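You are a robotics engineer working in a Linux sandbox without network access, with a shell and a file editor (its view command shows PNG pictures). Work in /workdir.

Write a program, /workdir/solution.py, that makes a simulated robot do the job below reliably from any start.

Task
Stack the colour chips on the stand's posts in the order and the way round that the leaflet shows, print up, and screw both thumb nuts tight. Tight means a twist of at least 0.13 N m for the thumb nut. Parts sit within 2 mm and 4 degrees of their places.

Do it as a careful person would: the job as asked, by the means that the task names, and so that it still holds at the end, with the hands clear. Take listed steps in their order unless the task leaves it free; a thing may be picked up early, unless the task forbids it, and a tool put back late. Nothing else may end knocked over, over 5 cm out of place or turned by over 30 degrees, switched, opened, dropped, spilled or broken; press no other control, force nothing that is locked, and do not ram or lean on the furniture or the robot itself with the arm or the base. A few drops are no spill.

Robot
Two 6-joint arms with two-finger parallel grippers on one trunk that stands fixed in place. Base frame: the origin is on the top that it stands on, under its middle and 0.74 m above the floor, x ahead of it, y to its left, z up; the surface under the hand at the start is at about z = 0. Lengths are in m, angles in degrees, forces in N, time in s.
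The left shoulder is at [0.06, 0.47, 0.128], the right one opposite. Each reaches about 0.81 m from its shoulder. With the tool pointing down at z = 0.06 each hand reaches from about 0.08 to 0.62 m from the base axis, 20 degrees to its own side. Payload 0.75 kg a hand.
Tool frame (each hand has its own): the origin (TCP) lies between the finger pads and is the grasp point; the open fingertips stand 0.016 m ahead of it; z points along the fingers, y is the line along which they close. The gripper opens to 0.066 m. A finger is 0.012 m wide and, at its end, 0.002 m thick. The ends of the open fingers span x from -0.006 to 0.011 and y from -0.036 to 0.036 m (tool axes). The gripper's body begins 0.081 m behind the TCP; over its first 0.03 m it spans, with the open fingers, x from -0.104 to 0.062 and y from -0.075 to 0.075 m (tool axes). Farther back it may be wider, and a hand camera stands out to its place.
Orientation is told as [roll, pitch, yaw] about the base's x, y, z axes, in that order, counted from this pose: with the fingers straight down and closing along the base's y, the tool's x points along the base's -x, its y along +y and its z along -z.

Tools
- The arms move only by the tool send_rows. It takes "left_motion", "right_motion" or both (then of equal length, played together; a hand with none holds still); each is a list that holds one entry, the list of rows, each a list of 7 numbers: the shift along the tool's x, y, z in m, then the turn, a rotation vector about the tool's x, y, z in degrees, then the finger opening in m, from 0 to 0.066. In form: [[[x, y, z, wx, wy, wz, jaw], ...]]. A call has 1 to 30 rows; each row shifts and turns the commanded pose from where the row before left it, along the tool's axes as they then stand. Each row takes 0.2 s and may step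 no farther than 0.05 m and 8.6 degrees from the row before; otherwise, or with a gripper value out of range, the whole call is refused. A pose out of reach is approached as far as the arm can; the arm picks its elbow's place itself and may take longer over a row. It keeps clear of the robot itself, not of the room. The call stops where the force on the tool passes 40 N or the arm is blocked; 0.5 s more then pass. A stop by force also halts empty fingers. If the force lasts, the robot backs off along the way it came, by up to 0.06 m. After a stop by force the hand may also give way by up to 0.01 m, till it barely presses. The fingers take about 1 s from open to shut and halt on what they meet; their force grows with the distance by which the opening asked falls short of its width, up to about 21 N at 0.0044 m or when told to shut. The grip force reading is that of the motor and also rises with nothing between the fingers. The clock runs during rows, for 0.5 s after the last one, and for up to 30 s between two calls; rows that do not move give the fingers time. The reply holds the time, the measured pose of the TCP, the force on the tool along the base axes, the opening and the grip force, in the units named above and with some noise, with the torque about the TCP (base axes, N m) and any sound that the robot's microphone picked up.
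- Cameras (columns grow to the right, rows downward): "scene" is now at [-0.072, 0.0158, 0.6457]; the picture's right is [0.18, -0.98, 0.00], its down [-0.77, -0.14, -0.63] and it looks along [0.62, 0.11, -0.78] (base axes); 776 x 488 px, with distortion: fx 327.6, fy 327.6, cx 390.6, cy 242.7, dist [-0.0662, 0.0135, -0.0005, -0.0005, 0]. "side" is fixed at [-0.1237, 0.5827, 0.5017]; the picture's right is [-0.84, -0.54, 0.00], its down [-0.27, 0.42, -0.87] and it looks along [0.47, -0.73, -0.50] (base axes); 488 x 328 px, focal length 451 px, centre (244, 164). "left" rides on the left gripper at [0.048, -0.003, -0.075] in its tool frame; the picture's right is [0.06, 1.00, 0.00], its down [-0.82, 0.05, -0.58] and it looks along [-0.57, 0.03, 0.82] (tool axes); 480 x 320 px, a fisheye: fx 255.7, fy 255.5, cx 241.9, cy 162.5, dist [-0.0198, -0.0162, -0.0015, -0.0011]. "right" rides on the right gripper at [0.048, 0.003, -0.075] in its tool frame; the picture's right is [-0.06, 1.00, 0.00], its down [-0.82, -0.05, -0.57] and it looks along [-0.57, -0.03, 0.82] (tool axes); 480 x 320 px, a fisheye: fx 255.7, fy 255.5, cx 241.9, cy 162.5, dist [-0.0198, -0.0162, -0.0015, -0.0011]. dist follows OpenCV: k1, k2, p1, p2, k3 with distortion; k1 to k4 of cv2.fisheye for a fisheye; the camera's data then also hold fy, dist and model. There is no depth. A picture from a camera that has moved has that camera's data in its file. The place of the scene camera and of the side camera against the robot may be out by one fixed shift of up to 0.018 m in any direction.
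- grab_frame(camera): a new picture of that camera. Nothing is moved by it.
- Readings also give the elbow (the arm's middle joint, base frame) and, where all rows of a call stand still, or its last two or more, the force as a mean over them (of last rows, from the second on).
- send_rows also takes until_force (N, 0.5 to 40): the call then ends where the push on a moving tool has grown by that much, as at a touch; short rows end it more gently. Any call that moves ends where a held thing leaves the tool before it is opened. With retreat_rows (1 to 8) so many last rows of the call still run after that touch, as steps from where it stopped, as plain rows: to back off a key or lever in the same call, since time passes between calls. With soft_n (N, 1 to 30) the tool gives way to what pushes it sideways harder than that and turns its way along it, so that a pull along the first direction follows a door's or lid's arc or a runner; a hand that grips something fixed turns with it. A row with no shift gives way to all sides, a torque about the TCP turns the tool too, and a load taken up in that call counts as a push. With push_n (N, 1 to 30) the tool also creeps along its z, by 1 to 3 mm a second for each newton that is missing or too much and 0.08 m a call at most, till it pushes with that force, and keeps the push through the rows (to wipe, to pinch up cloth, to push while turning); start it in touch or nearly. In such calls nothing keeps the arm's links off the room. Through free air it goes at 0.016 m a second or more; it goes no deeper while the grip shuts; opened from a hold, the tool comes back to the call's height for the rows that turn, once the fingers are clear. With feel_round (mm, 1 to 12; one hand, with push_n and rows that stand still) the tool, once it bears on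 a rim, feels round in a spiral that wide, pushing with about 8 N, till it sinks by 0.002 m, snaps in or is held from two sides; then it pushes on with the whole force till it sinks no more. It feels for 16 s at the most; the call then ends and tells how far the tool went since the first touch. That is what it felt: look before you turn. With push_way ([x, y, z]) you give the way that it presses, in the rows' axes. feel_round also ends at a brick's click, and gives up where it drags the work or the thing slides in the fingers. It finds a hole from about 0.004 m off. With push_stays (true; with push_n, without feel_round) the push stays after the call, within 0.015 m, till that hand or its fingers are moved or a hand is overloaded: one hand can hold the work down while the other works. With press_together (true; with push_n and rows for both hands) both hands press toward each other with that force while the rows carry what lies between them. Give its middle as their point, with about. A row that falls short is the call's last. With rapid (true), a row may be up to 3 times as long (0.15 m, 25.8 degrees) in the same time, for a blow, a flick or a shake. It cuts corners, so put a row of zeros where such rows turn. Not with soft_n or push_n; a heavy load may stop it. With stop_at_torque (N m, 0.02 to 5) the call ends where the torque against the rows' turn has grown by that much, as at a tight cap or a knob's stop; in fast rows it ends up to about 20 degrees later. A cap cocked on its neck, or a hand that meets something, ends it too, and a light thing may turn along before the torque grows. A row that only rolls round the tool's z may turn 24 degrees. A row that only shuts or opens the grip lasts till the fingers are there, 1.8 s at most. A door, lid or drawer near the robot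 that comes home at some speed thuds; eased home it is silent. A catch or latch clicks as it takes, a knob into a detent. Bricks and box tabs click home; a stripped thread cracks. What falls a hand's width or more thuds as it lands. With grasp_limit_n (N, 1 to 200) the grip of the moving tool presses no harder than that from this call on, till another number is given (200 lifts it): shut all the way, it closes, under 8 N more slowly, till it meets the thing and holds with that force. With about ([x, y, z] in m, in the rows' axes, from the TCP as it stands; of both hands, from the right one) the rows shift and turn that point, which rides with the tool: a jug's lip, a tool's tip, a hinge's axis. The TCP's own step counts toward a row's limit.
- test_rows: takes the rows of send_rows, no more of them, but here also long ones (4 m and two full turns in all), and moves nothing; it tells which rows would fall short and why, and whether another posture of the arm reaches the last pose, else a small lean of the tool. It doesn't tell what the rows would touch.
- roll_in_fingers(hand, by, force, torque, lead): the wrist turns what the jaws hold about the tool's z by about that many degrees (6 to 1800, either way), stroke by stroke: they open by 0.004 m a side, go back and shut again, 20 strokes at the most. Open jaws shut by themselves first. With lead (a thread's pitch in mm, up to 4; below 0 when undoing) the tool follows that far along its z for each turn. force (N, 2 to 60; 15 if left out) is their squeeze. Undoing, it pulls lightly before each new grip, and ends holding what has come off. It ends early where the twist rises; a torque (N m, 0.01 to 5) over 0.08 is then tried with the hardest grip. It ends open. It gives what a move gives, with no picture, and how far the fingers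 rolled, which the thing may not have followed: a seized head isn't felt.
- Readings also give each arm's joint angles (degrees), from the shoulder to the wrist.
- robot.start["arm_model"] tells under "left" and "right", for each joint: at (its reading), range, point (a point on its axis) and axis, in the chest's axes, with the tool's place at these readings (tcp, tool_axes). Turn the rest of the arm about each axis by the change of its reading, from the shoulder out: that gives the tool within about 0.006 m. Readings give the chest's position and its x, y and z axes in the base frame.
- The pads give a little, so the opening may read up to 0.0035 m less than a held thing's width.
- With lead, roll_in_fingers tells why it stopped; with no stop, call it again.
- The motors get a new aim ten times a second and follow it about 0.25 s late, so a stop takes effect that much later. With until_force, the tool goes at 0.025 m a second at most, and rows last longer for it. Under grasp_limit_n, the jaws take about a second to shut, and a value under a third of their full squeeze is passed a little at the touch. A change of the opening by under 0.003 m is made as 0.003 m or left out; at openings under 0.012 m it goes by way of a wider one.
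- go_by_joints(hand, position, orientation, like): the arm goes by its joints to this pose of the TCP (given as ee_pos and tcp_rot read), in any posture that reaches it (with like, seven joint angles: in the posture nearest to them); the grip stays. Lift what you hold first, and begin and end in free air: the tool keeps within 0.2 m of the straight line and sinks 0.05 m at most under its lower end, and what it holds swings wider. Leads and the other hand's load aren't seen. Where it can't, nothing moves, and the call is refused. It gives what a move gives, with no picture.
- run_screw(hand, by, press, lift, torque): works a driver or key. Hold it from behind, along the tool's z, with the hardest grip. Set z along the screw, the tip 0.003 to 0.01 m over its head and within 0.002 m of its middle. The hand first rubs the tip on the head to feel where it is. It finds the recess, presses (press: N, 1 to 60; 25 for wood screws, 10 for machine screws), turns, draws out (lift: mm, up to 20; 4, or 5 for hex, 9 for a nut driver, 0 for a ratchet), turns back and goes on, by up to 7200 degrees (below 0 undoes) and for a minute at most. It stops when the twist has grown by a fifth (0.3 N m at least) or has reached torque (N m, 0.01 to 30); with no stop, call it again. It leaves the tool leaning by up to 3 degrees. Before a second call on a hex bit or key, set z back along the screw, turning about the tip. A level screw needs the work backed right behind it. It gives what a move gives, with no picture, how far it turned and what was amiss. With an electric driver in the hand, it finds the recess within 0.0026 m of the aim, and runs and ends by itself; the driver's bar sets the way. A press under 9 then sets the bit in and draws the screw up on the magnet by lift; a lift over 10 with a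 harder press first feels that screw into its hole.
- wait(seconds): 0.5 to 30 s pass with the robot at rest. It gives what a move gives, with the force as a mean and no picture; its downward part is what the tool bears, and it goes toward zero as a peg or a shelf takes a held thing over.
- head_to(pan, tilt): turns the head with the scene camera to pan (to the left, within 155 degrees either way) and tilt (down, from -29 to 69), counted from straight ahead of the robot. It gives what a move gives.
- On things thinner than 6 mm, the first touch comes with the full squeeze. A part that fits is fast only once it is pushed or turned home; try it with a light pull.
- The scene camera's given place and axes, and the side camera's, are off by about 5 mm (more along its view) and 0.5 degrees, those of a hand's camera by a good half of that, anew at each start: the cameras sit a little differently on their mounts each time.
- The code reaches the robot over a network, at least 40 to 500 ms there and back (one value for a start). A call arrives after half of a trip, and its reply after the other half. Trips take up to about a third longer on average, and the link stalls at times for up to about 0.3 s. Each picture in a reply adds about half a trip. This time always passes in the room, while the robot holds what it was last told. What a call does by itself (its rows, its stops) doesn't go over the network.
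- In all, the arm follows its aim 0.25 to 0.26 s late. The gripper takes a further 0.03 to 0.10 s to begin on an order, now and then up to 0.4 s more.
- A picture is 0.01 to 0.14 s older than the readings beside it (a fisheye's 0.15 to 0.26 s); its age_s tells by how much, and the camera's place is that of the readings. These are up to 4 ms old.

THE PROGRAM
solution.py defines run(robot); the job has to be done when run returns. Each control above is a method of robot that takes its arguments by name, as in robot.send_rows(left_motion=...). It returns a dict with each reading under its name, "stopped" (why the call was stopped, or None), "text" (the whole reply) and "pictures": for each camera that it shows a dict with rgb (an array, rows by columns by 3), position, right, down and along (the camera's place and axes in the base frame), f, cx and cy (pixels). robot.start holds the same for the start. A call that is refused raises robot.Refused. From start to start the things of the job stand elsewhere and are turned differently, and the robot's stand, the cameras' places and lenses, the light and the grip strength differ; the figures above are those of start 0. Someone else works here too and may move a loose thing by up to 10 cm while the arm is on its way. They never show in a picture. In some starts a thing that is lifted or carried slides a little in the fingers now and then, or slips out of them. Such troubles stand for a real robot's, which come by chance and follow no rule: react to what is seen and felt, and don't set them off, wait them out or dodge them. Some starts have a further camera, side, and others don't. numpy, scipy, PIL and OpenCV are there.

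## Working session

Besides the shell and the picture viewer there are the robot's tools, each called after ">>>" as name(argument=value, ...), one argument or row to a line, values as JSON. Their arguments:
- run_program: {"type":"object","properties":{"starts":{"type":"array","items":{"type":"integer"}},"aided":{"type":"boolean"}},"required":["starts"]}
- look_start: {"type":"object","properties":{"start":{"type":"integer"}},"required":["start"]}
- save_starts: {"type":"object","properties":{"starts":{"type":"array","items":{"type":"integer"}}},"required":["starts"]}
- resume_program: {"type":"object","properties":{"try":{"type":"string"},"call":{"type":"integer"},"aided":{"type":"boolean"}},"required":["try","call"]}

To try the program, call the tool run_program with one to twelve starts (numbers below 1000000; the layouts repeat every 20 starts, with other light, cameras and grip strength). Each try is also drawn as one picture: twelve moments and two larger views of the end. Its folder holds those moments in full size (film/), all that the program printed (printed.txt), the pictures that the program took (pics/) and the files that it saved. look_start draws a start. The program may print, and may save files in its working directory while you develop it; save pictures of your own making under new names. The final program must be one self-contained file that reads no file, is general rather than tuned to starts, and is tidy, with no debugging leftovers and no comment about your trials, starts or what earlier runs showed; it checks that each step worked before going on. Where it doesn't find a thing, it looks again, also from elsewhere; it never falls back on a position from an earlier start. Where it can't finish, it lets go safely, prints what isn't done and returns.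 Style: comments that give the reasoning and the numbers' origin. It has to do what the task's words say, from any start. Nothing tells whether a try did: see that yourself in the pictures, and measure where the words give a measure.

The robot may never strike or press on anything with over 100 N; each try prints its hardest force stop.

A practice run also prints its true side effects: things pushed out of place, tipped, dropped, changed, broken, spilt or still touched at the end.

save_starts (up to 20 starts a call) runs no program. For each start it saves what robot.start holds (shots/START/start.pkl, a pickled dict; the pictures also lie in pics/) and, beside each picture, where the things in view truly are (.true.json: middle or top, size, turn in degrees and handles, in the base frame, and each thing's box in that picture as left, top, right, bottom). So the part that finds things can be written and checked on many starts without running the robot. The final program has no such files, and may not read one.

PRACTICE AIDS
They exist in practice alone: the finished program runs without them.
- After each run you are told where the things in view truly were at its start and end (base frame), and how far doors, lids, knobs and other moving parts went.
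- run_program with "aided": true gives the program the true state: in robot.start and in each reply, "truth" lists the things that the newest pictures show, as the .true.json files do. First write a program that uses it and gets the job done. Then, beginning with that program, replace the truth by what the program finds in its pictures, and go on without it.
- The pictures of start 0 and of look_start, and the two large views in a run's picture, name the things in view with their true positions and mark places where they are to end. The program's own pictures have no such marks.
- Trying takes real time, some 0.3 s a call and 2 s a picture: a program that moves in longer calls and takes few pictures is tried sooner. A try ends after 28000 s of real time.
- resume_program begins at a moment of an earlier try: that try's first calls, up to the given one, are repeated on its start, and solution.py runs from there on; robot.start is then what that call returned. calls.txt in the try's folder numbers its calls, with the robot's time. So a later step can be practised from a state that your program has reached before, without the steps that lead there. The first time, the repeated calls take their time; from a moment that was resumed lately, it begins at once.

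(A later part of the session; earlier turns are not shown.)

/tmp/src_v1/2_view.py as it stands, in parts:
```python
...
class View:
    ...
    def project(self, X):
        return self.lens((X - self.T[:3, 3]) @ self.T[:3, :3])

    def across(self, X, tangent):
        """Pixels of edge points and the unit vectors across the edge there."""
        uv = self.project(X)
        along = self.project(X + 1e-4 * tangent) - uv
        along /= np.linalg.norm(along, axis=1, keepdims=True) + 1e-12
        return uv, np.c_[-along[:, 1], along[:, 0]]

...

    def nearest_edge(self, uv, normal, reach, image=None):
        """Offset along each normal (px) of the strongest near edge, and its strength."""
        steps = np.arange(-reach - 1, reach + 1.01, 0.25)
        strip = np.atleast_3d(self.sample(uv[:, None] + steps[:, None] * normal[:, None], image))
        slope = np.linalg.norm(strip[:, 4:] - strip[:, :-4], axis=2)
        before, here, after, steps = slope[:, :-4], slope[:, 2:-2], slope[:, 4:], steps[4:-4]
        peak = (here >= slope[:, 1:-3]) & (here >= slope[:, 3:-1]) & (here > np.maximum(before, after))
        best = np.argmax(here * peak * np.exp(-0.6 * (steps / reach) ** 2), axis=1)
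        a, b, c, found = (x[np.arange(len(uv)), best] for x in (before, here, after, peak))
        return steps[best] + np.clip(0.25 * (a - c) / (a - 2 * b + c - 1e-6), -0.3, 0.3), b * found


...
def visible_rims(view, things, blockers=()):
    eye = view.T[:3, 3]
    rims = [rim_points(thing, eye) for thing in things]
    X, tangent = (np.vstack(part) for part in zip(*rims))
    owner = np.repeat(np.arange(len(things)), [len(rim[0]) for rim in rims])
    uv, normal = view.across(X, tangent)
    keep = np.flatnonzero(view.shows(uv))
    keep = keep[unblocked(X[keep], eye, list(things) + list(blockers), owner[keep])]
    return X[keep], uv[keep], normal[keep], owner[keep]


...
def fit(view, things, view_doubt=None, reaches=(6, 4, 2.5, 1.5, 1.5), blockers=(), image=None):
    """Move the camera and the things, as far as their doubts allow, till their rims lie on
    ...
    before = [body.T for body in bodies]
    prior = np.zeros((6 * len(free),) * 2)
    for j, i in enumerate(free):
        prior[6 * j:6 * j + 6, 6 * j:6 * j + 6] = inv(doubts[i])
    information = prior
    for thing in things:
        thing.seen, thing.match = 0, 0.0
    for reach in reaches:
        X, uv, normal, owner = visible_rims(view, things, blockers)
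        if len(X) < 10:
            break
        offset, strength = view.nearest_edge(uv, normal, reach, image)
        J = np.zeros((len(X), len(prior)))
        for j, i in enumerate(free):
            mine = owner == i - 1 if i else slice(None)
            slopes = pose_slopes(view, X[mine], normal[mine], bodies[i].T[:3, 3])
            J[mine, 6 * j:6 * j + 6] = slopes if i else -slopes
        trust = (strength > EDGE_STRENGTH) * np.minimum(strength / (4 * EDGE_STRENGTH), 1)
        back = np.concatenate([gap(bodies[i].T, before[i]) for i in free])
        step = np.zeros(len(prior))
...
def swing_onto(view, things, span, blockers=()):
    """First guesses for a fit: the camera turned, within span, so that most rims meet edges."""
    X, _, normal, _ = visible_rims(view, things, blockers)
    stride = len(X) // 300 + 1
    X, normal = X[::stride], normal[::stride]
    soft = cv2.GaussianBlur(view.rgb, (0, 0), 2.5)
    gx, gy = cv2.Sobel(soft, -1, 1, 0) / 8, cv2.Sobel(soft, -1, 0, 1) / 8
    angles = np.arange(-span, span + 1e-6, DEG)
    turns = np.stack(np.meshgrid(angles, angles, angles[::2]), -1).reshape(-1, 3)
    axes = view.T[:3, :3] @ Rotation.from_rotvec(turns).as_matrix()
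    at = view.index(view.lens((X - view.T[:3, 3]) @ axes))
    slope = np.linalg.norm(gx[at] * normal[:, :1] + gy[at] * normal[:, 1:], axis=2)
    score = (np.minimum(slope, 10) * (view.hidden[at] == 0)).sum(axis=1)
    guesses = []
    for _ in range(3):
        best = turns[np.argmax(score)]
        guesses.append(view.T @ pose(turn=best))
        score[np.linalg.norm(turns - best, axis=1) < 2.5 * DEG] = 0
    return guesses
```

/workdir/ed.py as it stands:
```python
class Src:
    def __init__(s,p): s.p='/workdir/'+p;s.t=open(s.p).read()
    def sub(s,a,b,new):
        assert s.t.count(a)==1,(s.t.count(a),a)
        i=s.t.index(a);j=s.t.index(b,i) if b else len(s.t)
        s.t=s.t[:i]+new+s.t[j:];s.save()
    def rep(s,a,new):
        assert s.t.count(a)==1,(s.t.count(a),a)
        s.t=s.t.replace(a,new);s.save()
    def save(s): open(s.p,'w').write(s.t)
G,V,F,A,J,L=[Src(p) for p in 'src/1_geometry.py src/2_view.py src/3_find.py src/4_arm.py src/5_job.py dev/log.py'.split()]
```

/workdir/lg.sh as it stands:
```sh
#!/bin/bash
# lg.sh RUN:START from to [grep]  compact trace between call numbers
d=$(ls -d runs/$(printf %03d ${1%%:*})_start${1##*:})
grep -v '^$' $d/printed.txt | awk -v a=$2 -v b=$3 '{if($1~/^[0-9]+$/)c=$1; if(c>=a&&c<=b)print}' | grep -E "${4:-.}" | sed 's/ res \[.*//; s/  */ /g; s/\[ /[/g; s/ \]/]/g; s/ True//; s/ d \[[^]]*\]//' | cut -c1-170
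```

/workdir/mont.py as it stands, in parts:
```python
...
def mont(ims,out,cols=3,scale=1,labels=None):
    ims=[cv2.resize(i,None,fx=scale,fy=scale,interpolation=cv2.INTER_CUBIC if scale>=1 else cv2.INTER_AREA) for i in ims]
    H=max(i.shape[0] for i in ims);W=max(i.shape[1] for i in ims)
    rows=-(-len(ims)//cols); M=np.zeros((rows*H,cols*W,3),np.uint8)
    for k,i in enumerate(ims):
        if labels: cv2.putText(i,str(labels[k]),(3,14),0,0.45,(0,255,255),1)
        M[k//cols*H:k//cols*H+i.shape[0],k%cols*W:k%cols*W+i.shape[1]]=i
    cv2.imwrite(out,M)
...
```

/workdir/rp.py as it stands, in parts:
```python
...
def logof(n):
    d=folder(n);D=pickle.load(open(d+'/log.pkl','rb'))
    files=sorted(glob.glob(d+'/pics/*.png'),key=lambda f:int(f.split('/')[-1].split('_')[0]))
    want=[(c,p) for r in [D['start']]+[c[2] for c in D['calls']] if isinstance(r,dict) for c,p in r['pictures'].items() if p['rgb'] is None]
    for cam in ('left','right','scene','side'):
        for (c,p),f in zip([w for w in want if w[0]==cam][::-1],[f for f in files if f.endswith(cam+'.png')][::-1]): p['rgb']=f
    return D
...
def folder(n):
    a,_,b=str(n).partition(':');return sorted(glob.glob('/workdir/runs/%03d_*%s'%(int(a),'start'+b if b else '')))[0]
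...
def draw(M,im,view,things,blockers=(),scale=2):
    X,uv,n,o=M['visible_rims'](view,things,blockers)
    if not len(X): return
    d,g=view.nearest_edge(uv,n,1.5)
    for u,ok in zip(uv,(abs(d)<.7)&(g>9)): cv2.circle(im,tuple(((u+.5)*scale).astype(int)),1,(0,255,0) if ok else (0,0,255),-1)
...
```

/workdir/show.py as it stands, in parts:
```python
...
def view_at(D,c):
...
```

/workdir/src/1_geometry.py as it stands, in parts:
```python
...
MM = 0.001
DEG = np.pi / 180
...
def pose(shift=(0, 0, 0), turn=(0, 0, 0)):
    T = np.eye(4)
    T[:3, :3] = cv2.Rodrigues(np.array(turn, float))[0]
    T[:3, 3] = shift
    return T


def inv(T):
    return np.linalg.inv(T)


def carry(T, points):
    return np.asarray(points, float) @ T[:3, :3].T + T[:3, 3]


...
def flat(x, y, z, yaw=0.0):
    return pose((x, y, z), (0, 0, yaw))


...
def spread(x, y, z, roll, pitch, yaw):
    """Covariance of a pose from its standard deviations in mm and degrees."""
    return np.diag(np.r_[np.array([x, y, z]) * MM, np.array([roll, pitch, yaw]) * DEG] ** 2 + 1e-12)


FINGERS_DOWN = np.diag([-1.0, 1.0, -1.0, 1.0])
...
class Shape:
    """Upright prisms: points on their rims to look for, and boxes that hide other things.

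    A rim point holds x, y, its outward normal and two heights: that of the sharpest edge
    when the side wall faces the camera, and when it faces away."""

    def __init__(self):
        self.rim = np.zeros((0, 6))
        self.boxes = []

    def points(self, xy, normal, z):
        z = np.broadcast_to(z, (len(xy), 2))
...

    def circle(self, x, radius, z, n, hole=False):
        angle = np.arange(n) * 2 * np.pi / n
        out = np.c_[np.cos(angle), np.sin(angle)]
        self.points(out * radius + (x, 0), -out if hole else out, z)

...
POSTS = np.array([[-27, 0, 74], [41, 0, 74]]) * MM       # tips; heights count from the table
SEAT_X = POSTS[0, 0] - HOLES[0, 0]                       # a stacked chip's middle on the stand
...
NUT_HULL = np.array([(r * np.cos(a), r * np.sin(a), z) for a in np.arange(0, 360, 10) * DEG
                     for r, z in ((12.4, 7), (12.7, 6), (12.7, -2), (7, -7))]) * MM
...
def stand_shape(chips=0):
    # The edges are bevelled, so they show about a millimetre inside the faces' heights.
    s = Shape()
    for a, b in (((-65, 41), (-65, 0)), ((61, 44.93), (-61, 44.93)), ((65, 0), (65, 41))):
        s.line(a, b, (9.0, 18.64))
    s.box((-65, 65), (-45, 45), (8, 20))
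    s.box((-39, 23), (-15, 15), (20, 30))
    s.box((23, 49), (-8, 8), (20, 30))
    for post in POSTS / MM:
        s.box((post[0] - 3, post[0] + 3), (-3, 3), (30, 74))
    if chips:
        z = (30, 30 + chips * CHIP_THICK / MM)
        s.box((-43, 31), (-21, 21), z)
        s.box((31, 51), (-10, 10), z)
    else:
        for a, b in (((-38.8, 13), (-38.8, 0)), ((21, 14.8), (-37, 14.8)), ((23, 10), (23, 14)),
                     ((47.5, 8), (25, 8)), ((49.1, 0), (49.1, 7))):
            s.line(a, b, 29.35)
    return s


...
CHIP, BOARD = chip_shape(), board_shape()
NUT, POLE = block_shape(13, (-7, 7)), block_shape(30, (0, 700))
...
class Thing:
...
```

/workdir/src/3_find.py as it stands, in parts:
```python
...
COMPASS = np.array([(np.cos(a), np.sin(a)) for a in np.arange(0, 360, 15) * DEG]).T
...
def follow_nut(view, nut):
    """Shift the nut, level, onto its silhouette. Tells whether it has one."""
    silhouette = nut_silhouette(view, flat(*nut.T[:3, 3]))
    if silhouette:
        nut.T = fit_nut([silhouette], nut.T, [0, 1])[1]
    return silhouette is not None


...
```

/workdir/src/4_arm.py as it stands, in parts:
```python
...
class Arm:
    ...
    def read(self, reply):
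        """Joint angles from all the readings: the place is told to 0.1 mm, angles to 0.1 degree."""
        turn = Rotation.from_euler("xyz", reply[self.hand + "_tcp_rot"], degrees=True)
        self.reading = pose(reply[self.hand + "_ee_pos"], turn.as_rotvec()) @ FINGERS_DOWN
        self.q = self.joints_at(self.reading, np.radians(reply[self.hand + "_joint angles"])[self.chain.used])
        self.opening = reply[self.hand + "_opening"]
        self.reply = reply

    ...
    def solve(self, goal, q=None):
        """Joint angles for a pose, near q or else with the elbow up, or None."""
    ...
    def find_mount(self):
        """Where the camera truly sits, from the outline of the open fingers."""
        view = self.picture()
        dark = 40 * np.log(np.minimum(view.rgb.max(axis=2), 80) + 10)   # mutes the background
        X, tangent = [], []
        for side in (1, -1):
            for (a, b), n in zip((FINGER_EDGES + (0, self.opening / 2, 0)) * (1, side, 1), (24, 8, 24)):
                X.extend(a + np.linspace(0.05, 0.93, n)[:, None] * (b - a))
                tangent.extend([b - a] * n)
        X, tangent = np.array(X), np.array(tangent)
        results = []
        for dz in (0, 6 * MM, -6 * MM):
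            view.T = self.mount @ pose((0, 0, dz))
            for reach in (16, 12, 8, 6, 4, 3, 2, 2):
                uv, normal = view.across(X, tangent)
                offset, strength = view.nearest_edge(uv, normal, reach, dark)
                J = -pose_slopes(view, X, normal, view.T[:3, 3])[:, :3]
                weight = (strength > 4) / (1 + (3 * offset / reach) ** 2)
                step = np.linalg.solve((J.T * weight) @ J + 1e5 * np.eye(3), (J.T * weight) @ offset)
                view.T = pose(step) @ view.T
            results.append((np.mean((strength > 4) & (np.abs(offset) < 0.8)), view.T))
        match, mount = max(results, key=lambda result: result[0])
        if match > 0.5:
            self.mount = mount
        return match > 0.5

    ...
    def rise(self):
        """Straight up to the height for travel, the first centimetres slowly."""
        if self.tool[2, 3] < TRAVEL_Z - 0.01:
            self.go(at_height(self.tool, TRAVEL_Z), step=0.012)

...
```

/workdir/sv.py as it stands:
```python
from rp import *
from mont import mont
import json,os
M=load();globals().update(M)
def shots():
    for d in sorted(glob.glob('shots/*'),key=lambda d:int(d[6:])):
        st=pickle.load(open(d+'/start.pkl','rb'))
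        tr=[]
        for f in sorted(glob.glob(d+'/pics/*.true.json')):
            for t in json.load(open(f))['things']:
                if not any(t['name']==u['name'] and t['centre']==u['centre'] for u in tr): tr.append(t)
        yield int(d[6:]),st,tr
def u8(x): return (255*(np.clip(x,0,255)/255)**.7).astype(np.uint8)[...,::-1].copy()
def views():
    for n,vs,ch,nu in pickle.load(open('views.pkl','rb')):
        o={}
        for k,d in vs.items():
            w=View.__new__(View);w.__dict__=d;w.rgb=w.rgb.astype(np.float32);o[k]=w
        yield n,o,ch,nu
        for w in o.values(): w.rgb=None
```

View /workdir/v/s.png

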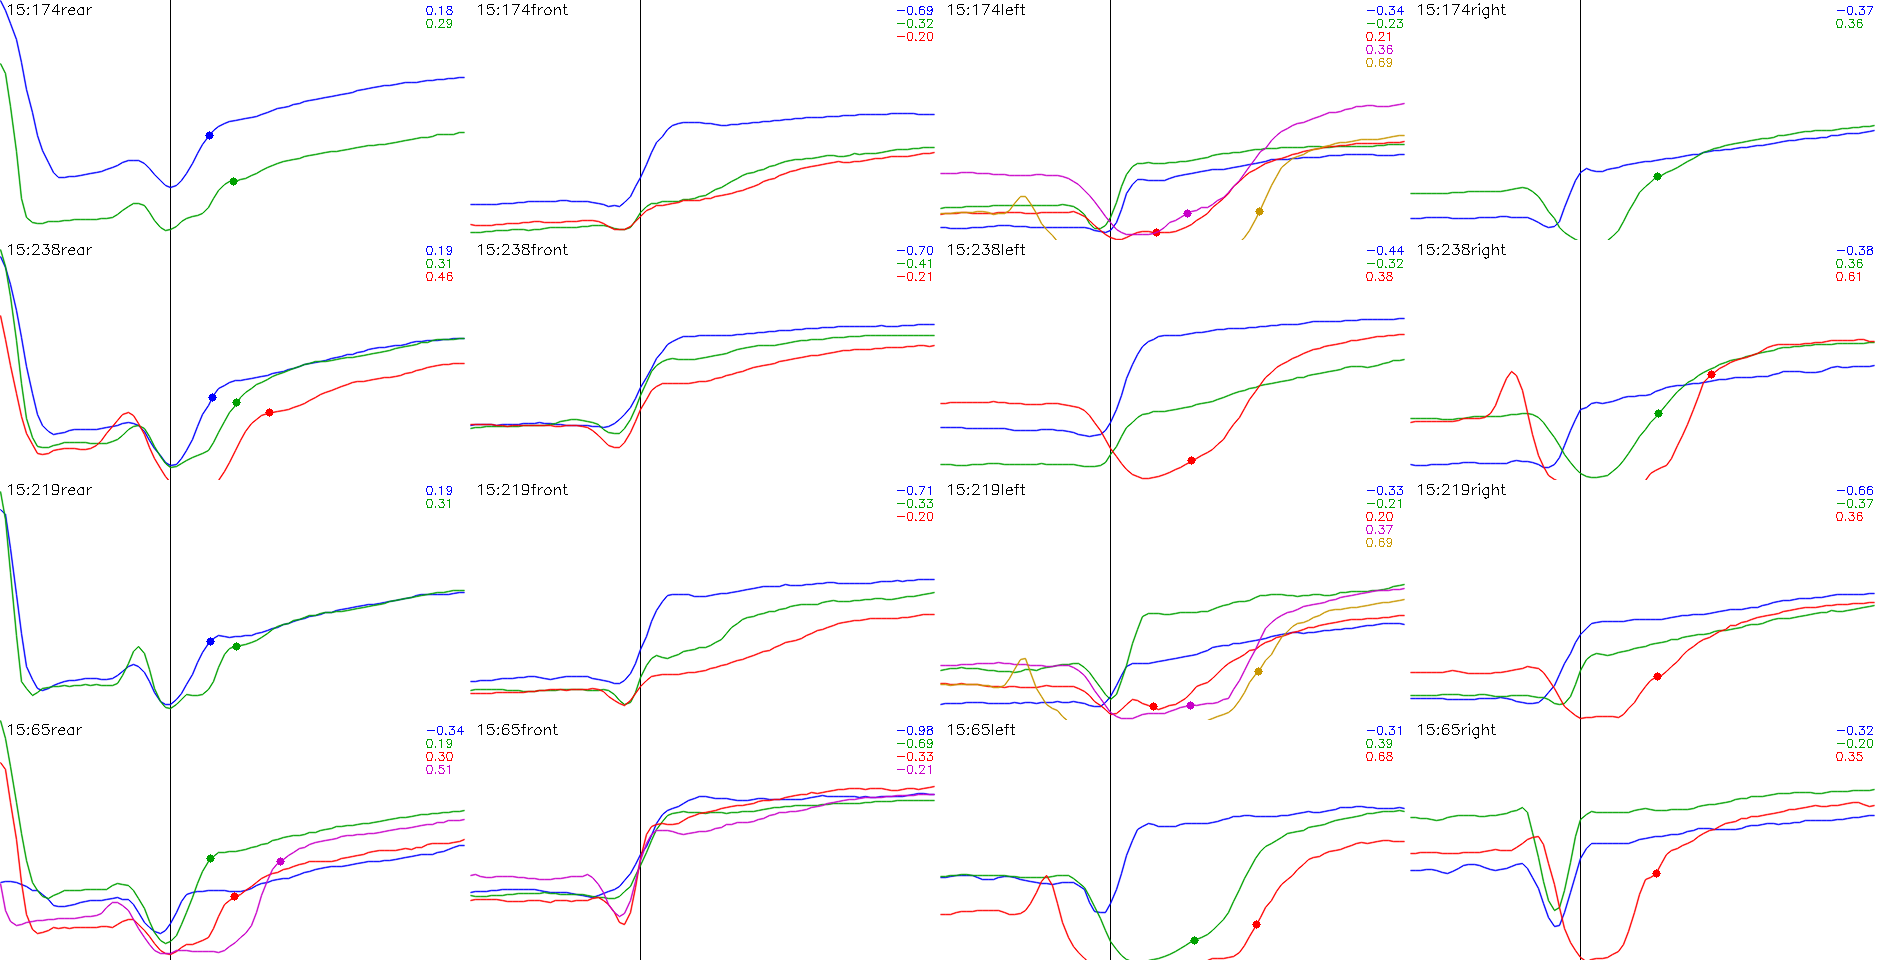

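```bash
cd /workdir && cp -r src src_015 && python3 - <<'EOF'
from ed import *
G.sub('    A rim point holds x, y','    def circle','''    A rim point holds x, y, its outward normal, two heights (that of the sharpest edge when the
    side wall faces the camera, and when it faces away), and whether the picture gets lighter (1)
    or darker (-1) outward of it, if that is known."""

    def __init__(self):
        self.rim = np.zeros((0, 7))
        self.boxes = []

    def points(self, xy, normal, z, outward=0):
        z = np.broadcast_to(z, (len(xy), 2))
        self.rim = np.vstack([self.rim, np.c_[xy * MM, normal, z * MM, np.full(len(xy), outward)]])

    def line(self, a, b, z, step=2.0, outward=0):
        """An edge from a to b, with the material on its left, and its mirror image in y."""
        a, b = np.array(a, float), np.array(b, float)
        length = np.linalg.norm(b - a)
        n = max(2, round(length / step))
        xy = a + (np.arange(n)[:, None] + 0.5) / n * (b - a)
        normal = np.tile([b[1] - a[1], a[0] - b[0]], (n, 1)) / length
        for side in (1, -1):
            self.points(xy * (1, side), normal * (1, side), z, outward)

''')
G.rep("s.line(a, b, (9.0, 18.64))","s.line(a, b, (9.0, 18.64), outward=1)")
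V.rep("def nearest_edge(self, uv, normal, reach, image=None):","def nearest_edge(self, uv, normal, reach, image=None, outward=0):")
V.rep("""        slope = np.linalg.norm(strip[:, 4:] - strip[:, :-4], axis=2)
""","""        rise = strip[:, 4:] - strip[:, :-4]
        slope = np.linalg.norm(rise, axis=2) * (rise.sum(axis=2).T * outward >= 0).T
""")
V.rep("""    uv, normal = view.across(X, tangent)
    keep = np.flatnonzero""","""    outward = np.concatenate([thing.shape.rim[:, 6] for thing in things])
    uv, normal = view.across(X, tangent)
    keep = np.flatnonzero""")
V.rep("return X[keep], uv[keep], normal[keep], owner[keep]","return X[keep], uv[keep], normal[keep], owner[keep], outward[keep]")
V.rep("X, uv, normal, owner = visible_rims(view, things, blockers)","X, uv, normal, owner, outward = visible_rims(view, things, blockers)")
V.rep("view.nearest_edge(uv, normal, reach, image)","view.nearest_edge(uv, normal, reach, image, outward)")
V.rep("X, _, normal, _ = visible_rims","X, _, normal, *_ = visible_rims")
EOF
sed -i "s/X,uv,n,o=M\['visible_rims'\]/X,uv,n,o,ow=M['visible_rims']/; s/view.nearest_edge(uv,n,1.5)/view.nearest_edge(uv,n,1.5,None,ow)/" rp.py
cat > t24.py <<'EOF'
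from show import *
def variant(foot,top,chips=11):
    s=Shape();s.boxes=stand_shape(chips).boxes
    for a, b in (((-65, 41), (-65, 0)), ((61, 44.93), (-61, 44.93)), ((65, 0), (65, 41))):
        if foot is not None: s.line(a, b, (9.0, 18.64), outward=foot)
    if top is not None:
        r=CHIP.rim[:-28].copy();r[:,0]+=SEAT_X;r[:,4:6]=(30+3.15*chips)*MM;r[:,6]=top;s.rim=np.vstack([s.rim,r])
    return s
Vs={'A':variant(0,None),'B':variant(1,None),'C':variant(1,0),'D':variant(1,-1),'E':variant(None,-1)}
R={k:[] for k in Vs}
for s in (43,65,88,110,131,174,219,224,238):
    run='15:%d'%s;D=logof(run);lines=open(folder(run)+'/printed.txt').read().split('\n');num=None;turned=0
    for i,l in enumerate(lines):
        w=l.split()
        if 'SEAT_NUT' in l: num=int(w[-1]);turned=0
        if len(w)>4 and w[2]=='roll' and w[4]=='0': turned+=float(w[3])
        if len(w)>4 and w[2]=='roll' and w[4]=='0.04' and 'look' in lines[i+1]:
            c=int(lines[i+1].split()[0]);v,th,held=view_at(D,c);st=[t for t in th if t.name=='stand'][0];T0=st.T
            tool=v.T@inv(v.mount);z=(78.1-turned/360)*MM;p=tool[:3,3]+tool[:3,2]*(z-tool[2,3])/tool[2,2]
            nut=Thing('nut',NUT,flat(*p))
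            if not follow_nut(v,nut): print('no nut',run,c);continue
            nuts=[nut]+([Thing('nut',NUT,T0@flat(*POSTS[0,:2],.072))] if num else [])
            off=(nut.T[:3,3]-carry(T0,POSTS[number if 0 else num]))*(1,1,0)
            for k,sh in Vs.items():
                t=Thing('stand',sh,T0,spread(3,3,0,0,0,3));fit(v,[t],None,(12,9,6,4,2.5,1.5,1.5),nuts)
                R[k].append(np.r_[s,num,(carry(t.T,POSTS[num])-nut.T[:3,3])[:2]/MM,t.match,t.seen])
for k in R:
    a=np.array(R[k])
    for n in (0,1):
        b=a[a[:,1]==n];print(k,n,len(b),'median',np.median(b[:,2:],0),'std',b[:,2:4].std(0),'max',np.abs(b[:,2:4]).max(0),'minmatch %.2f'%b[:,4].min())
a=np.array(R['D'])
for s in np.unique(a[:,0]): print(s,*[np.median(a[(a[:,0]==s)&(a[:,1]==n),2:4],0) for n in (0,1)])
EOF
python3 t24.py
```

```text
A 0 82 median [ 0.41  0.84  0.81 75.  ] std [1.23 0.45] max [3.44 1.1 ] minmatch 0.24
A 1 87 median [ -3.49   0.14   0.43 103.  ] std [2.1  0.58] max [6.19 1.71] minmatch 0.24
B 0 82 median [ 0.75 -0.28  0.77 76.  ] std [0.7  0.22] max [2.81 0.89] minmatch 0.56
B 1 87 median [ -1.21   0.05   0.91 104.  ] std [0.9  0.31] max [3.15 0.69] minmatch 0.63
C 0 82 median [  1.04  -0.26   0.65 121.  ] std [0.71 0.2 ] max [2.57 0.79] minmatch 0.46
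C 1 87 median [ -1.14   0.03   0.83 138.  ] std [1.06 0.31] max [3.69 0.77] minmatch 0.62
D 0 82 median [  1.04  -0.26   0.62 121.  ] std [0.71 0.21] max [2.54 0.81] minmatch 0.45
D 1 87 median [ -1.14   0.03   0.84 138.  ] std [1.06 0.31] max [3.7  0.77] minmatch 0.62
E 0 82 median [ 1.    0.13  0.52 45.  ] std [0.91 0.86] max [3.1  1.72] minmatch 0.27
E 1 87 median [-0.29  0.14  0.98 37.  ] std [1.71 0.75] max [5.17 2.74] minmatch 0.40
43.0 [ 1.18 -0.28] [-1.53  0.39]
65.0 [ 0.83 -0.14] [-1.11  0.03]
88.0 [ 0.07 -0.28] [-1.4   0.17]
110.0 [ 2.37 -0.19] [-1.05 -0.06]
131.0 [ 1.38 -0.27] [-0.88 -0.2 ]
174.0 [ 0.59 -0.39] [-1.44 -0.12]
219.0 [ 0.81 -0.13] [-0.82 -0.14]
224.0 [ 1.9  -0.67] [-0.15  0.02]
238.0 [ 1.14 -0.19] [-1.5   0.37]
```

```bash
cd /workdir && cat > t25.py <<'EOF'
exec(open('t24.py').read().split("R={k")[0])
ims=[]
for s in (110,174,224):
    run='15:%d'%s;D=logof(run);lines=open(folder(run)+'/printed.txt').read().split('\n');num=None;turned=0;k=0
    for i,l in enumerate(lines):
        w=l.split()
        if 'SEAT_NUT' in l: num=int(w[-1]);turned=0;k=0
        if len(w)>4 and w[2]=='roll' and w[4]=='0': turned+=float(w[3])
        if len(w)>4 and w[2]=='roll' and w[4]=='0.04' and 'look' in lines[i+1]:
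            k+=1
            if k!=2: continue
            c=int(lines[i+1].split()[0]);v,th,held=view_at(D,c);st=[t for t in th if t.name=='stand'][0];T0=st.T
            tool=v.T@inv(v.mount);z=(78.1-turned/360)*MM;p=tool[:3,3]+tool[:3,2]*(z-tool[2,3])/tool[2,2]
            nut=Thing('nut',NUT,flat(*p));follow_nut(v,nut)
            nuts=[nut]+([Thing('nut',NUT,T0@flat(*POSTS[0,:2],.072))] if num else [])
            t=Thing('stand',Vs['D'],T0,spread(3,3,0,0,0,3));fit(v,[t],None,(12,9,6,4,2.5,1.5,1.5),nuts)
            sc=1.9;im=cv2.resize(u8(v.rgb),None,fx=sc,fy=sc,interpolation=cv2.INTER_CUBIC);draw(M,im,v,[t,th[0]],nuts,sc)
            cv2.polylines(im,[cv2.convexHull(((v.project(carry(nut.T,NUT_HULL))+.5)*sc).astype(np.int32))],True,(255,0,255),1)
            ims.append(im)
mont(ims[:4],'v/s.png',2,1,['']*4)
EOF
python3 t25.py && echo ok
```

```text
ok
```

View /workdir/v/s.png

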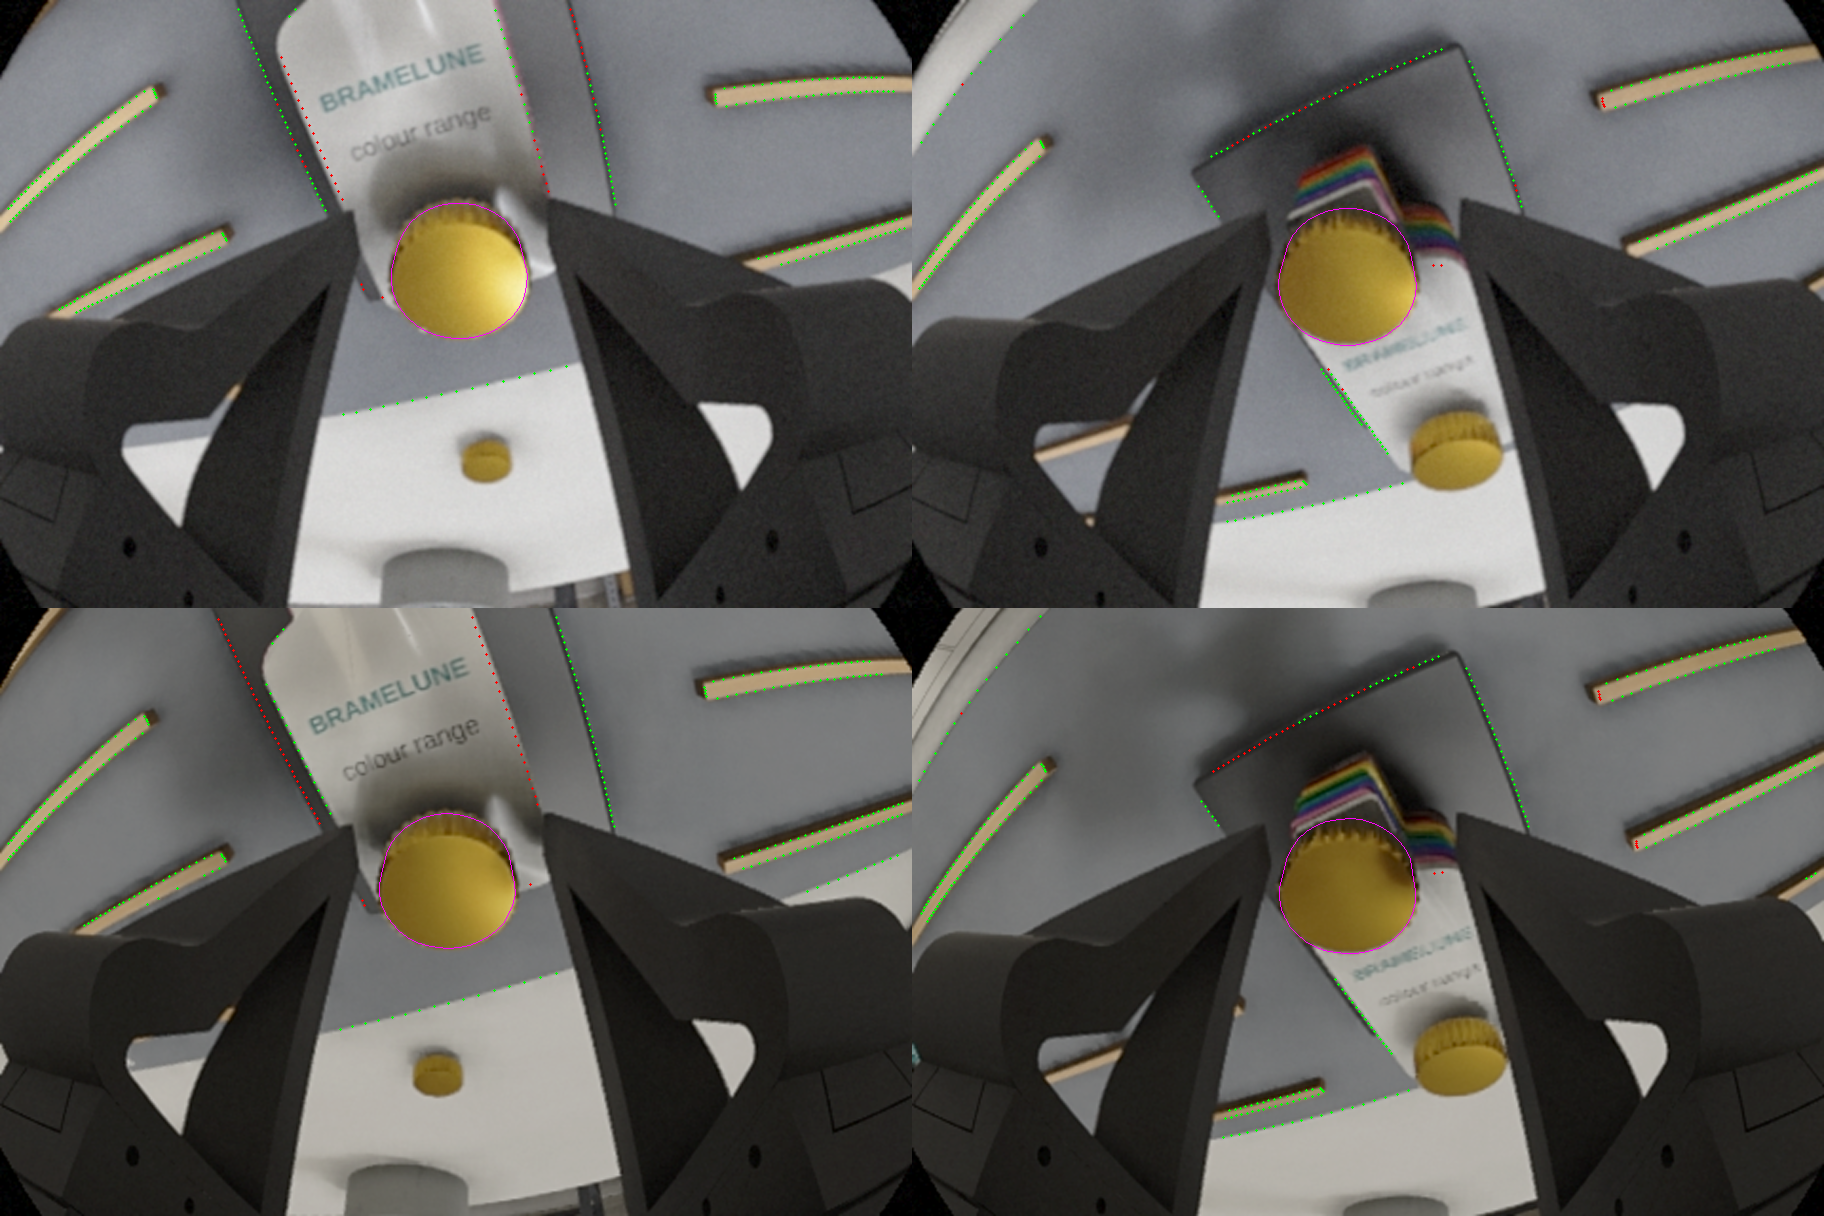

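```bash
cd /workdir && cat > t26.py <<'EOF'
from show import *
def nums(l): return [float(x) for x in l[l.rindex('[')+1:l.rindex(']')].split()]
for s in (43,65,88,110,131,174,219,224,238):
    run='15:%d'%s;D=logof(run);lines=open(folder(run)+'/printed.txt').read().split('\n');ax=[];out=''
    for i,l in enumerate(lines):
        w=l.split()
        if 'SEAT_NUT' in l: turned=0;out+=' |'
        if len(w)>4 and w[2]=='roll' and w[4]=='0': turned+=float(w[3])
        if len(w)>4 and w[2]=='roll' and w[3]=='-270' and 'look' in lines[i+1]:
            a=nums(lines[i-1]);b=nums(l);T=pose(np.array(a[:3])*MM,np.radians(a[3:]))@FINGERS_DOWN
            d=carry(inv(T),np.array(b)*MM)[:2];Rz=flat(0,0,0,-270*DEG)[:2,:2]
            ax.append(np.linalg.solve(np.eye(2)-Rz,d)/MM)
            c=int(lines[i+1].split()[0]);v,th,held=view_at(D,c)
            tool=v.T@inv(v.mount);z=(78.1-turned/360)*MM;p=tool[:3,3]+tool[:3,2]*(z-tool[2,3])/tool[2,2]
            nut=Thing('nut',NUT,flat(*p));follow_nut(v,nut);q=carry(inv(tool),nut.T[:3,3])/MM
            out+=' (%.1f %.1f)%s'%(q[0],q[1],'P' if 'look' in lines[i+2] else '')
    print(s,'axis',np.median(ax,0),out)
EOF
python3 t26.py
```

```text
43 axis [-0.55 -0.36]  | (-0.6 -3.7)P (-0.9 -2.4)P (-1.1 -1.1) (-0.8 -0.2) (-0.9 -1.1) (-1.2 -0.6) (-1.3 0.1) (-1.3 -0.7) | (-0.0 -0.5)P (-0.1 -1.5)P (-1.4 -0.4)P (-1.2 -0.5) (-0.6 -0.4)P (-0.3 -2.3)P (-0.3 -2.5)P (-0.3 -2.4)P
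65 axis [-0.36 -0.28]  | (-0.1 -2.1)P (-0.6 -0.9) (-1.0 -0.4) (-0.9 -0.2) (-0.8 -0.6) (-2.3 -1.2)P (-1.6 -0.1) | (-0.4 -1.7)P (0.8 -3.4)P (0.1 -3.8)P (0.5 -2.0)P (1.1 -4.0)P (0.1 -3.3)P (0.4 -3.6)P (-0.3 -3.6)P
88 axis [-0.43 -0.07]  | | | (-0.8 -2.4) (-0.9 0.0) (0.3 1.0) (-0.7 0.6) (-0.3 -0.3) (-1.0 0.9) (-0.5 1.2) (0.3 -0.2) | (-0.8 -4.3)P (-1.1 -2.1)P (-0.3 -2.0)P (0.1 -1.6)P (-0.9 -2.4)P (-0.8 -3.6)P (-0.8 -1.9)P (-0.3 -1.6)
110 axis [-0.44 -0.07]  | (-0.4 -3.2)P (-1.6 1.4) (-0.5 0.8) (-0.6 -0.2) (-0.5 0.0) (-1.0 -0.1) (-0.5 0.3) (-0.9 -0.3) | (-0.3 -4.8)P (-1.6 -3.1)P (-0.3 -2.7)P (-0.7 -3.5)P (0.1 -3.1)P (0.3 -3.6) (-0.6 -1.7) (-0.4 0.8)P
131 axis [ 0.18 -0.42]  | (-1.1 -4.4)P (-0.9 0.7) (-1.2 0.1) (-0.9 0.3) (-0.9 -0.1) (-1.0 0.0) (-0.5 0.2) (-0.6 0.5) | (-0.3 -2.2)P (-0.3 -1.2) (-0.2 -0.7)P (0.5 -1.4) (-0.7 -0.1) (0.4 0.8) (-0.5 0.3) (-0.0 0.2)
174 axis [ 0.24 -0.44]  | (0.3 -4.1)P (-0.3 -0.2) (-0.1 -0.4) (-1.2 -0.6) (-0.6 -0.0) (-0.4 -0.4) (-0.6 -0.6) (-0.1 0.2) | (-0.6 -2.8)P (-0.6 -2.4)P (0.1 -3.7)P (-0.7 -2.6)P (0.3 -3.5)P (0.4 -3.4)P (0.2 -4.0)P (-0.2 -3.4)P
219 axis [ 0.38 -0.22]  | (-0.8 -3.4)P (-1.0 0.2) (-0.8 -0.6) (-0.2 0.2)P (-0.6 1.2) (-1.1 -0.2) (-0.6 -0.1)P (-0.9 -0.0) | (-0.2 -1.6) (0.3 -0.7) (-0.4 0.2) (-0.6 -0.4)P (-0.2 -1.7)P (-0.4 -2.8)P (-0.5 -3.7)P (-0.3 -2.9)P
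224 axis [-0.03 -0.2 ]  | (-0.8 -3.6)P (-1.0 0.1) (-2.0 -0.3) (-1.3 1.6) (-1.3 2.3) (0.2 0.5) (-0.3 -0.2) (-0.2 -0.6) | (0.8 -2.7)P (-0.2 -2.2)P (-0.0 -2.5)P (-0.4 -2.2)P (0.1 -1.1)P (0.2 -2.0)P (-1.0 -2.7)P
238 axis [-0.21 -0.68]  | (-1.8 -2.3)P (-0.9 -1.6)P (-1.3 0.9) (-1.0 0.1) (-0.7 0.3) (-0.6 0.1) (-1.1 0.1) (-1.0 0.4) | (0.6 -2.8)P (-0.2 -3.9)P (0.3 -3.6)P (-0.1 -2.7)P (0.0 -2.9)P (0.2 -1.3)P (-0.2 -2.5)P (0.4 -2.6)P
```

```bash
cd /workdir && grep -n -B8 "Trying" runs/015_start88/printed.txt | sed 's/ res \[.*//; s/  */ /g; s/\[ /[/g; s/ \]/]/g; s/ True//' | cut -c1-190
```

```text
193- 223 438 TAKE left white [-18.2 0. 8.9 0. 160. 0.]
194- 225 440 look l 0.95 d [0. -1.7 0.1] tool [45.3 111.6 110. 0.1 -19.6 -0.4] stand [-13. 0.6 -0.2] 0.74
195- 227 446 look l 0.97 d [0.4 -0.9 -0.6] tool [47.6 107.9 49.3 -2.2 -21.2 -0.] stand [-13. 0.6 -0.2] 0.93
196- 227 446 miss 1.2
197- 228 449 lower 0.7 F [-1.9, 2.1, 3.1]
198- 228 449 miss 1.6
199- 229 450 grip 0 0.0411 tool [45.4 111.5 28.2 -0.2 -19.8 -0.2]
200- 232 454 look l 0.93 d [-0.3 0.9 0.2] tool [-28.9 72.1 113.6 0.4 -19.7 -0.5] stand [-13. 0.6 -0.2] 0.23 held [13.9 -0.2 -14.8 0.3 19.8 -0.8] 0.86
201:Trying again: the stand is no longer where it was
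--
233- 268 519 look r 0.99 d [0.2 0.5 0.8] tool [-33.4 1.2 102. 1.3 -1.2 0.1] stand [-11.5 -0.8 -0.1] 0.99 held [-4.9 -0.3 -10.4 0. 0.7 0.] 0.00
234- 268 519 miss 1.3
235- 270 524 look r 0.99 d [-0.3 -0.6 -0.6] tool [-34.5 -1.2 102. 1.2 -1.1 -0.] stand [-11.5 -0.7 -0.1] 1.00 held [-4.9 -0.2 -10.4 0. 0.7 0.] 0.00
236- 270 524 miss 1.7
237- 272 528 look r 0.99 d [0. -0.1 -0.2] tool [-34.1 -0.4 104.6 1.3 -1.4 -0.1] stand [-11.5 -0.7 -0.1] 1.00 held [-4.9 -0.3 -10.4 0. 0.7 0.] 0.00
238- 272 528 miss 1.1
239- 274 534 look r 0.99 d [-0. 0.1 -0.1] tool [-33.3 1. 103.9 1.3 -1.4 0.] stand [-11.5 -0.8 -0.1] 0.99 held [-4.9 -0.3 -10.4 0. 0.7 0.] 0.00
240- 274 534 miss 0.9
241:Trying again: the right hand: stopped in row 9 (right hand): the force on the tool passed its limit at 40 N (the readings are from after the stop); the commanded pose is now the measured
--
282- 314 612 SEAT_NUT right 0
283- 316 615 look r 0.99 d [-0.9 0.3 1.1] tool [-36.1 -2.5 111.2 -0.4 0.4 -0.5] stand [-11.9 -0.2 -0.1] 1.00 held [-2.8 -0.3 -9.8 0. 0.1 0.] 0.00
284- 318 619 look r 0.99 d [-0. 0.3 0.1] tool [-34.9 1.7 100.4 1.1 -0.9 -0.2] stand [-12. -0.2 -0.1] 1.00 held [-2.7 -0.3 -9.8 0. 0.1 0.] 0.00
285- 318 619 miss 1.5
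286- 320 624 look r 0.99 d [0.1 0. 0.2] tool [-35.7 -0.1 98. 0.8 -0.7 -0.1] stand [-12. -0.2 -0.1] 1.00 held [-2.7 -0.3 -9.8 0. 0.1 0.] 0.00
287- 320 624 miss 0.7
288- 322 628 lower False 5.6 F [-4.1, -7.0, 11.2]
289- 323 628 look r 0.99 d [-0.3 0. -0.1] tool [-35.7 -0.6 91.5 -0.1 -0.1 -0.1] stand [-12. -0.1 -0.1] 1.00 held [-2.4 -0.3 -9.8 0. 0.1 0.] 0.00
290:Trying again: the nut didn't go over the post
```

```bash
cd /workdir && python3 - <<'EOF'
from rp import *
D=logof('15:88')
for c in range(273,280):
    n,k,r=D['calls'][c-1];print(c,n,{a:(np.shape(b) if 'motion' in a else b) for a,b in k.items()},r.get('time_s'),r.get('right_ee_pos'),r.get('right_ft_force'),r.get('right_opening'),(r.get('stopped') or '')[:400])
print(np.array(D['calls'][274][1]['right_motion'][0])*[1000,1000,1000,1,1,1,1])
EOF
./lg.sh 15:88 252 300 | cut -c1-150; ls runs/015_start88
```

```text
273 send_rows {'right_motion': (1, 20, 7)} 533.5 [0.3124, -0.0587, 0.1029] [0.9, 2.0, 0.4] 0.0244 
274 grab_frame {'camera': 'right'} None None None None 
275 send_rows {'right_motion': (1, 9, 7)} 536.5 [0.3123, -0.0595, 0.0866] [1.8, 3.9, -0.8] 0.0244 stopped in row 9 (right hand): the force on the tool passed its limit at 40 N (the readings are from after the stop); the commanded pose is now the measured one
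276 send_rows {'right_motion': (1, 3, 7)} 537.7 [0.3127, -0.0585, 0.0892] [-5.8, -8.1, -2.4] 0.0244 
277 send_rows {'right_motion': (1, 4, 7)} 539.1 [0.3132, -0.0565, 0.1136] [1.1, 0.7, -6.2] 0.0244 
278 go_by_joints {'hand': 'right', 'position': [0.3132, -0.0565, 0.1136], 'orientation': [-0.9, 1.8, -2.9], 'like': [58.1, 28.4, 0.0, 71.2, 1.2, 82.1, 60.7]} 540.0 [0.3128, -0.057, 0.1105] [-0.1, 0.2, 2.5] 0.0244 
279 send_rows {'right_motion': (1, 7, 7)} 542.0 [0.2757, -0.2101, 0.109] [7.5, 8.3, 0.2] 0.0244 
[[ 0.   -0.2   3.    0.31  0.17  0.01  0.  ]
 [ 0.1  -0.2   2.9   0.31  0.17  0.    0.  ]
 [ 0.   -0.1   3.    0.31  0.17  0.01  0.  ]
 [ 0.   -0.2   3.    0.31  0.17  0.01  0.  ]
 [ 0.1  -0.2   2.9   0.3   0.17  0.    0.  ]
 [ 0.   -0.2   3.    0.31  0.17  0.01  0.  ]
 [ 0.   -0.2   3.    0.31  0.17  0.01  0.  ]
 [ 0.1  -0.2   2.9   0.31  0.17  0.    0.  ]
 [-0.    0.    0.    0.    0.    0.    0.  ]]
 252 489 look r 0.98 tool [-152.7 109.1 112.5 -0.1 -0.5 -49.9] stand [-11.6 -0.7 -0.1] 0.98
 254 492 look r False 0.00 tool [-238.4 33.9 112. -0.1 -0.4 0.2]
 254 492 nut [-232.7 34.4 7. 0. 0. 0.] [(0.7, 7.0, 0), (3.4, 9.7, 35), (3.5, 9.7, 35), (3.9, 9.7, 35)]
 254 492 TAKE right nut [2.4 0. 11.5 0. 180. 0.]
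 256 494 look r False 0.00 tool [-228.6 33.9 113.3 -0.1 -0.2 0.1]
 258 499 look r False 0.00 tool [-227.1 41.4 40.8 3. -1. -0.]
 258 499 miss 2.7
 260 504 look r False 0.00 tool [-227.7 39.3 39.4 2.6 -0.6 0.]
 260 504 miss 1.2
 261 507 lower -0.8 F [0.8, -2.0, 2.6]
 261 507 miss 1.5
 262 509 grip 0 0.0244 tool [-227. 34.4 17.5 -0. -0.7 -0.]
 263 509 look r False 0.00 tool [-226.8 34.5 17.6 0. -0.7 0.] held [-4.9 -0.3 -10.4 0. 0.7 0.] 0.00
 264 512 SEAT_NUT right 0
 266 514 look r 0.99 tool [-33.9 -3.3 111.2 -0.5 -0.4 -0.2] stand [-11.5 -0.7 -0.1] 1.00 held [-4.9 -0.3 -10.4 0. 0.7 0.] 0.00
 268 519 look r 0.99 tool [-33.4 1.2 102. 1.3 -1.2 0.1] stand [-11.5 -0.8 -0.1] 0.99 held [-4.9 -0.3 -10.4 0. 0.7 0.] 0.00
 268 519 miss 1.3
 270 524 look r 0.99 tool [-34.5 -1.2 102. 1.2 -1.1 -0.] stand [-11.5 -0.7 -0.1] 1.00 held [-4.9 -0.2 -10.4 0. 0.7 0.] 0.00
 270 524 miss 1.7
 272 528 look r 0.99 tool [-34.1 -0.4 104.6 1.3 -1.4 -0.1] stand [-11.5 -0.7 -0.1] 1.00 held [-4.9 -0.3 -10.4 0. 0.7 0.] 0.00
 272 528 miss 1.1
 274 534 look r 0.99 tool [-33.3 1. 103.9 1.3 -1.4 0.] stand [-11.5 -0.8 -0.1] 0.99 held [-4.9 -0.3 -10.4 0. 0.7 0.] 0.00
 274 534 miss 0.9
Trying again: the right hand: stopped in row 9 (right hand): the force on the tool passed its limit at 40 N (the readings are from after the stop); th
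 276 538 grip 0 0.0244 tool [-33.3 1.3 90.1 -0.2 -0.6 0.1]
 278 540 RESTART [-0.02 -0.31 -0.09 0.02 -0.04 -0.01] 0, -0.0001, 0.1281]
chest axes: [[1.0, 0.0, 0.0], [0.0, 1.0, 0.0], [0.0, 0.0, 1.0]]
head pan, tilt: [-10.0, 54.1]
stops so far: 1, the hardest at 40 N
 278 540 FASTEN 0
 278 540 PUT_AWAY right
 278 540 SET_DOWN right [-72. -150. 16. 0. 0. 0.]
 280 542 look r 0.86 tool [-68.7 -152.1 109. -0.5 -0.2 0.1] stand [-11.6 -0.7 -0.1] 0.57 held [-6.4 -0.2 -10.4 0. 0.7 0.] 0.00
 282 548 look r 0.93 tool [-66.4 -150.2 35.3 1.1 -1.3 -0.1] stand [-11.6 -0.7 -0.1] 0.53 held [-6.1 -0.3 -10.4 0. 0.7 0.] 0.00
 282 548 miss 3.2
 284 552 look r 0.93 tool [-64.5 -148. 38.4 1.5 -1.9 0.] stand [-11.6 -0.7 -0.1] 0.58 held [1.4 -0.2 -10.4 0. 0.7 0.] 0.00
 284 552 miss 6.9
 286 557 look r 0.98 tool [-71.3 -147.2 40.3 1.8 -2.1 -0.] stand [-11.6 -0.7 -0.1] 0.97 held [-6.2 -0.2 -10.4 0. 0.7 0.] 0.00
 286 557 miss 7.8
 288 562 look r 0.94 tool [-65. -149.1 39.7 1.5 -1.9 0.] stand [-11.6 -0.7 -0.1] 0.68 held [1. -0.2 -10.4 0. 0.7 0.] 0.00
 288 562 miss 6.0
 290 567 look r 0.97 tool [-71.6 -147.7 40.4 1.8 -2. -0.4] stand [-11.6 -0.7 -0.1] 0.95 held [-6.1 -0.3 -10.4 0. 0.7 0.] 0.00
 290 567 miss 8.3
 292 572 look r 0.92 tool [-63.5 -146.2 41.1 2. -2.2 0.1] stand [-11.6 -0.7 -0.1] 0.63 held [-0.8 -0.3 -10.4 0. 0.7 0.] 0.00
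 292 572 miss 5.2
 293 575 lower -0.8 F [-0.8, -1.3, 2.3]
 293 575 LET_GO right
 294 576 grip 0.04 0.0403 tool [-66. -150.1 25.4 -0.1 -0.6 0.3]
 295 578 FIND_NUT right
 295 578 SCENE_VIEWS
 300 585 look r 0.94 tool [-118.4 -131.3 112.9 -0.3 -0.2 50.2] stand [-11.9 -0.6 -0.1] 0.87
calls.txt
film
film.png
log.pkl
pics
printed.txt
solution.py
```

```bash
cd /workdir && cat > t27.py <<'EOF'
exec(open('t24.py').read().split("Vs={")[0])
def topedge(s):
    s.rim[:,4]=np.where(s.rim[:,4]<.01,.0115,s.rim[:,4]);return s
Vs={'B':variant(1,None),'C':variant(1,0),'E':variant(None,0),'F':topedge(variant(1,0))}
R={k:[] for k in Vs};ims=[]
for s in (43,65,88,110,131,174,219,224,238):
    run='15:%d'%s;D=logof(run);lines=open(folder(run)+'/printed.txt').read().split('\n');num=None
    for i,l in enumerate(lines):
        w=l.split()
        if 'SEAT_NUT' in l: num=int(w[-1]);first=True;i0=i
        if len(w)>4 and w[2]=='roll' and w[4]=='0' and first:
            first=False;c=int(lines[i-1].split()[0]);post=view_at(D,c)[2].T[:3,3]
            for j,c in enumerate([int(x.split()[0]) for x in lines[i0:i] if 'look' in x]):
                for k,sh in Vs.items():
                    v,th,held=view_at(D,c);T0=[t for t in th if t.name=='stand'][0].T
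                    nuts=[held]+([Thing('nut',NUT,T0@flat(*POSTS[0,:2],.072))] if num else [])
                    t=Thing('stand',sh,T0,spread(3,3,0,0,0,3));fit(v,[t],None,(6,4,2.5,1.5,1.5),nuts)
                    R[k].append(np.r_[s,num,(carry(t.T,POSTS[num])-post)[:2]/MM,t.match,t.seen])
                    if k=='C' and j==0 and s in(88,174):
                        sc=1.9;im=cv2.resize(u8(v.rgb),None,fx=sc,fy=sc,interpolation=cv2.INTER_CUBIC);draw(M,im,v,[t,th[0]],nuts,sc);ims.append(im)
                        for z in (.0647,.074): cv2.polylines(im,[((v.project(carry(t.T@flat(*POSTS[num,:2],z),np.c_[COMPASS.T*.003,np.zeros(24)]))+.5)*sc).astype(np.int32)],True,(255,0,255),1)
for k in R:
    a=np.array(R[k])
    for n in (0,1):
        b=a[a[:,1]==n];print(k,n,len(b),'median',np.median(b[:,2:],0),'std',b[:,2:4].std(0),'max',np.abs(b[:,2:4]).max(0),'minmatch %.2f'%b[:,4].min(),np.array([np.median(b[b[:,0]==s,2]) for s in np.unique(b[:,0])]))
mont(ims[:4],'v/s.png',2,1,['']*4)
EOF
python3 t27.py
```

```text
Traceback (most recent call last):
  File "/workdir/t27.py", line 12, in <module>
    first=False;c=int(lines[i-1].split()[0]);post=view_at(D,c)[2].T[:3,3]
                                                  ~~~~~~~^^^^^
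  File "/workdir/show.py", line 5, in view_at
    n,k,r=D['calls'][c-1];v=View(fat(r)['pictures'][k['camera']]);L=D['extra'].get(c);th=[];held=None
                                                    ~^^^^^^^^^^
KeyError: 'camera'
```

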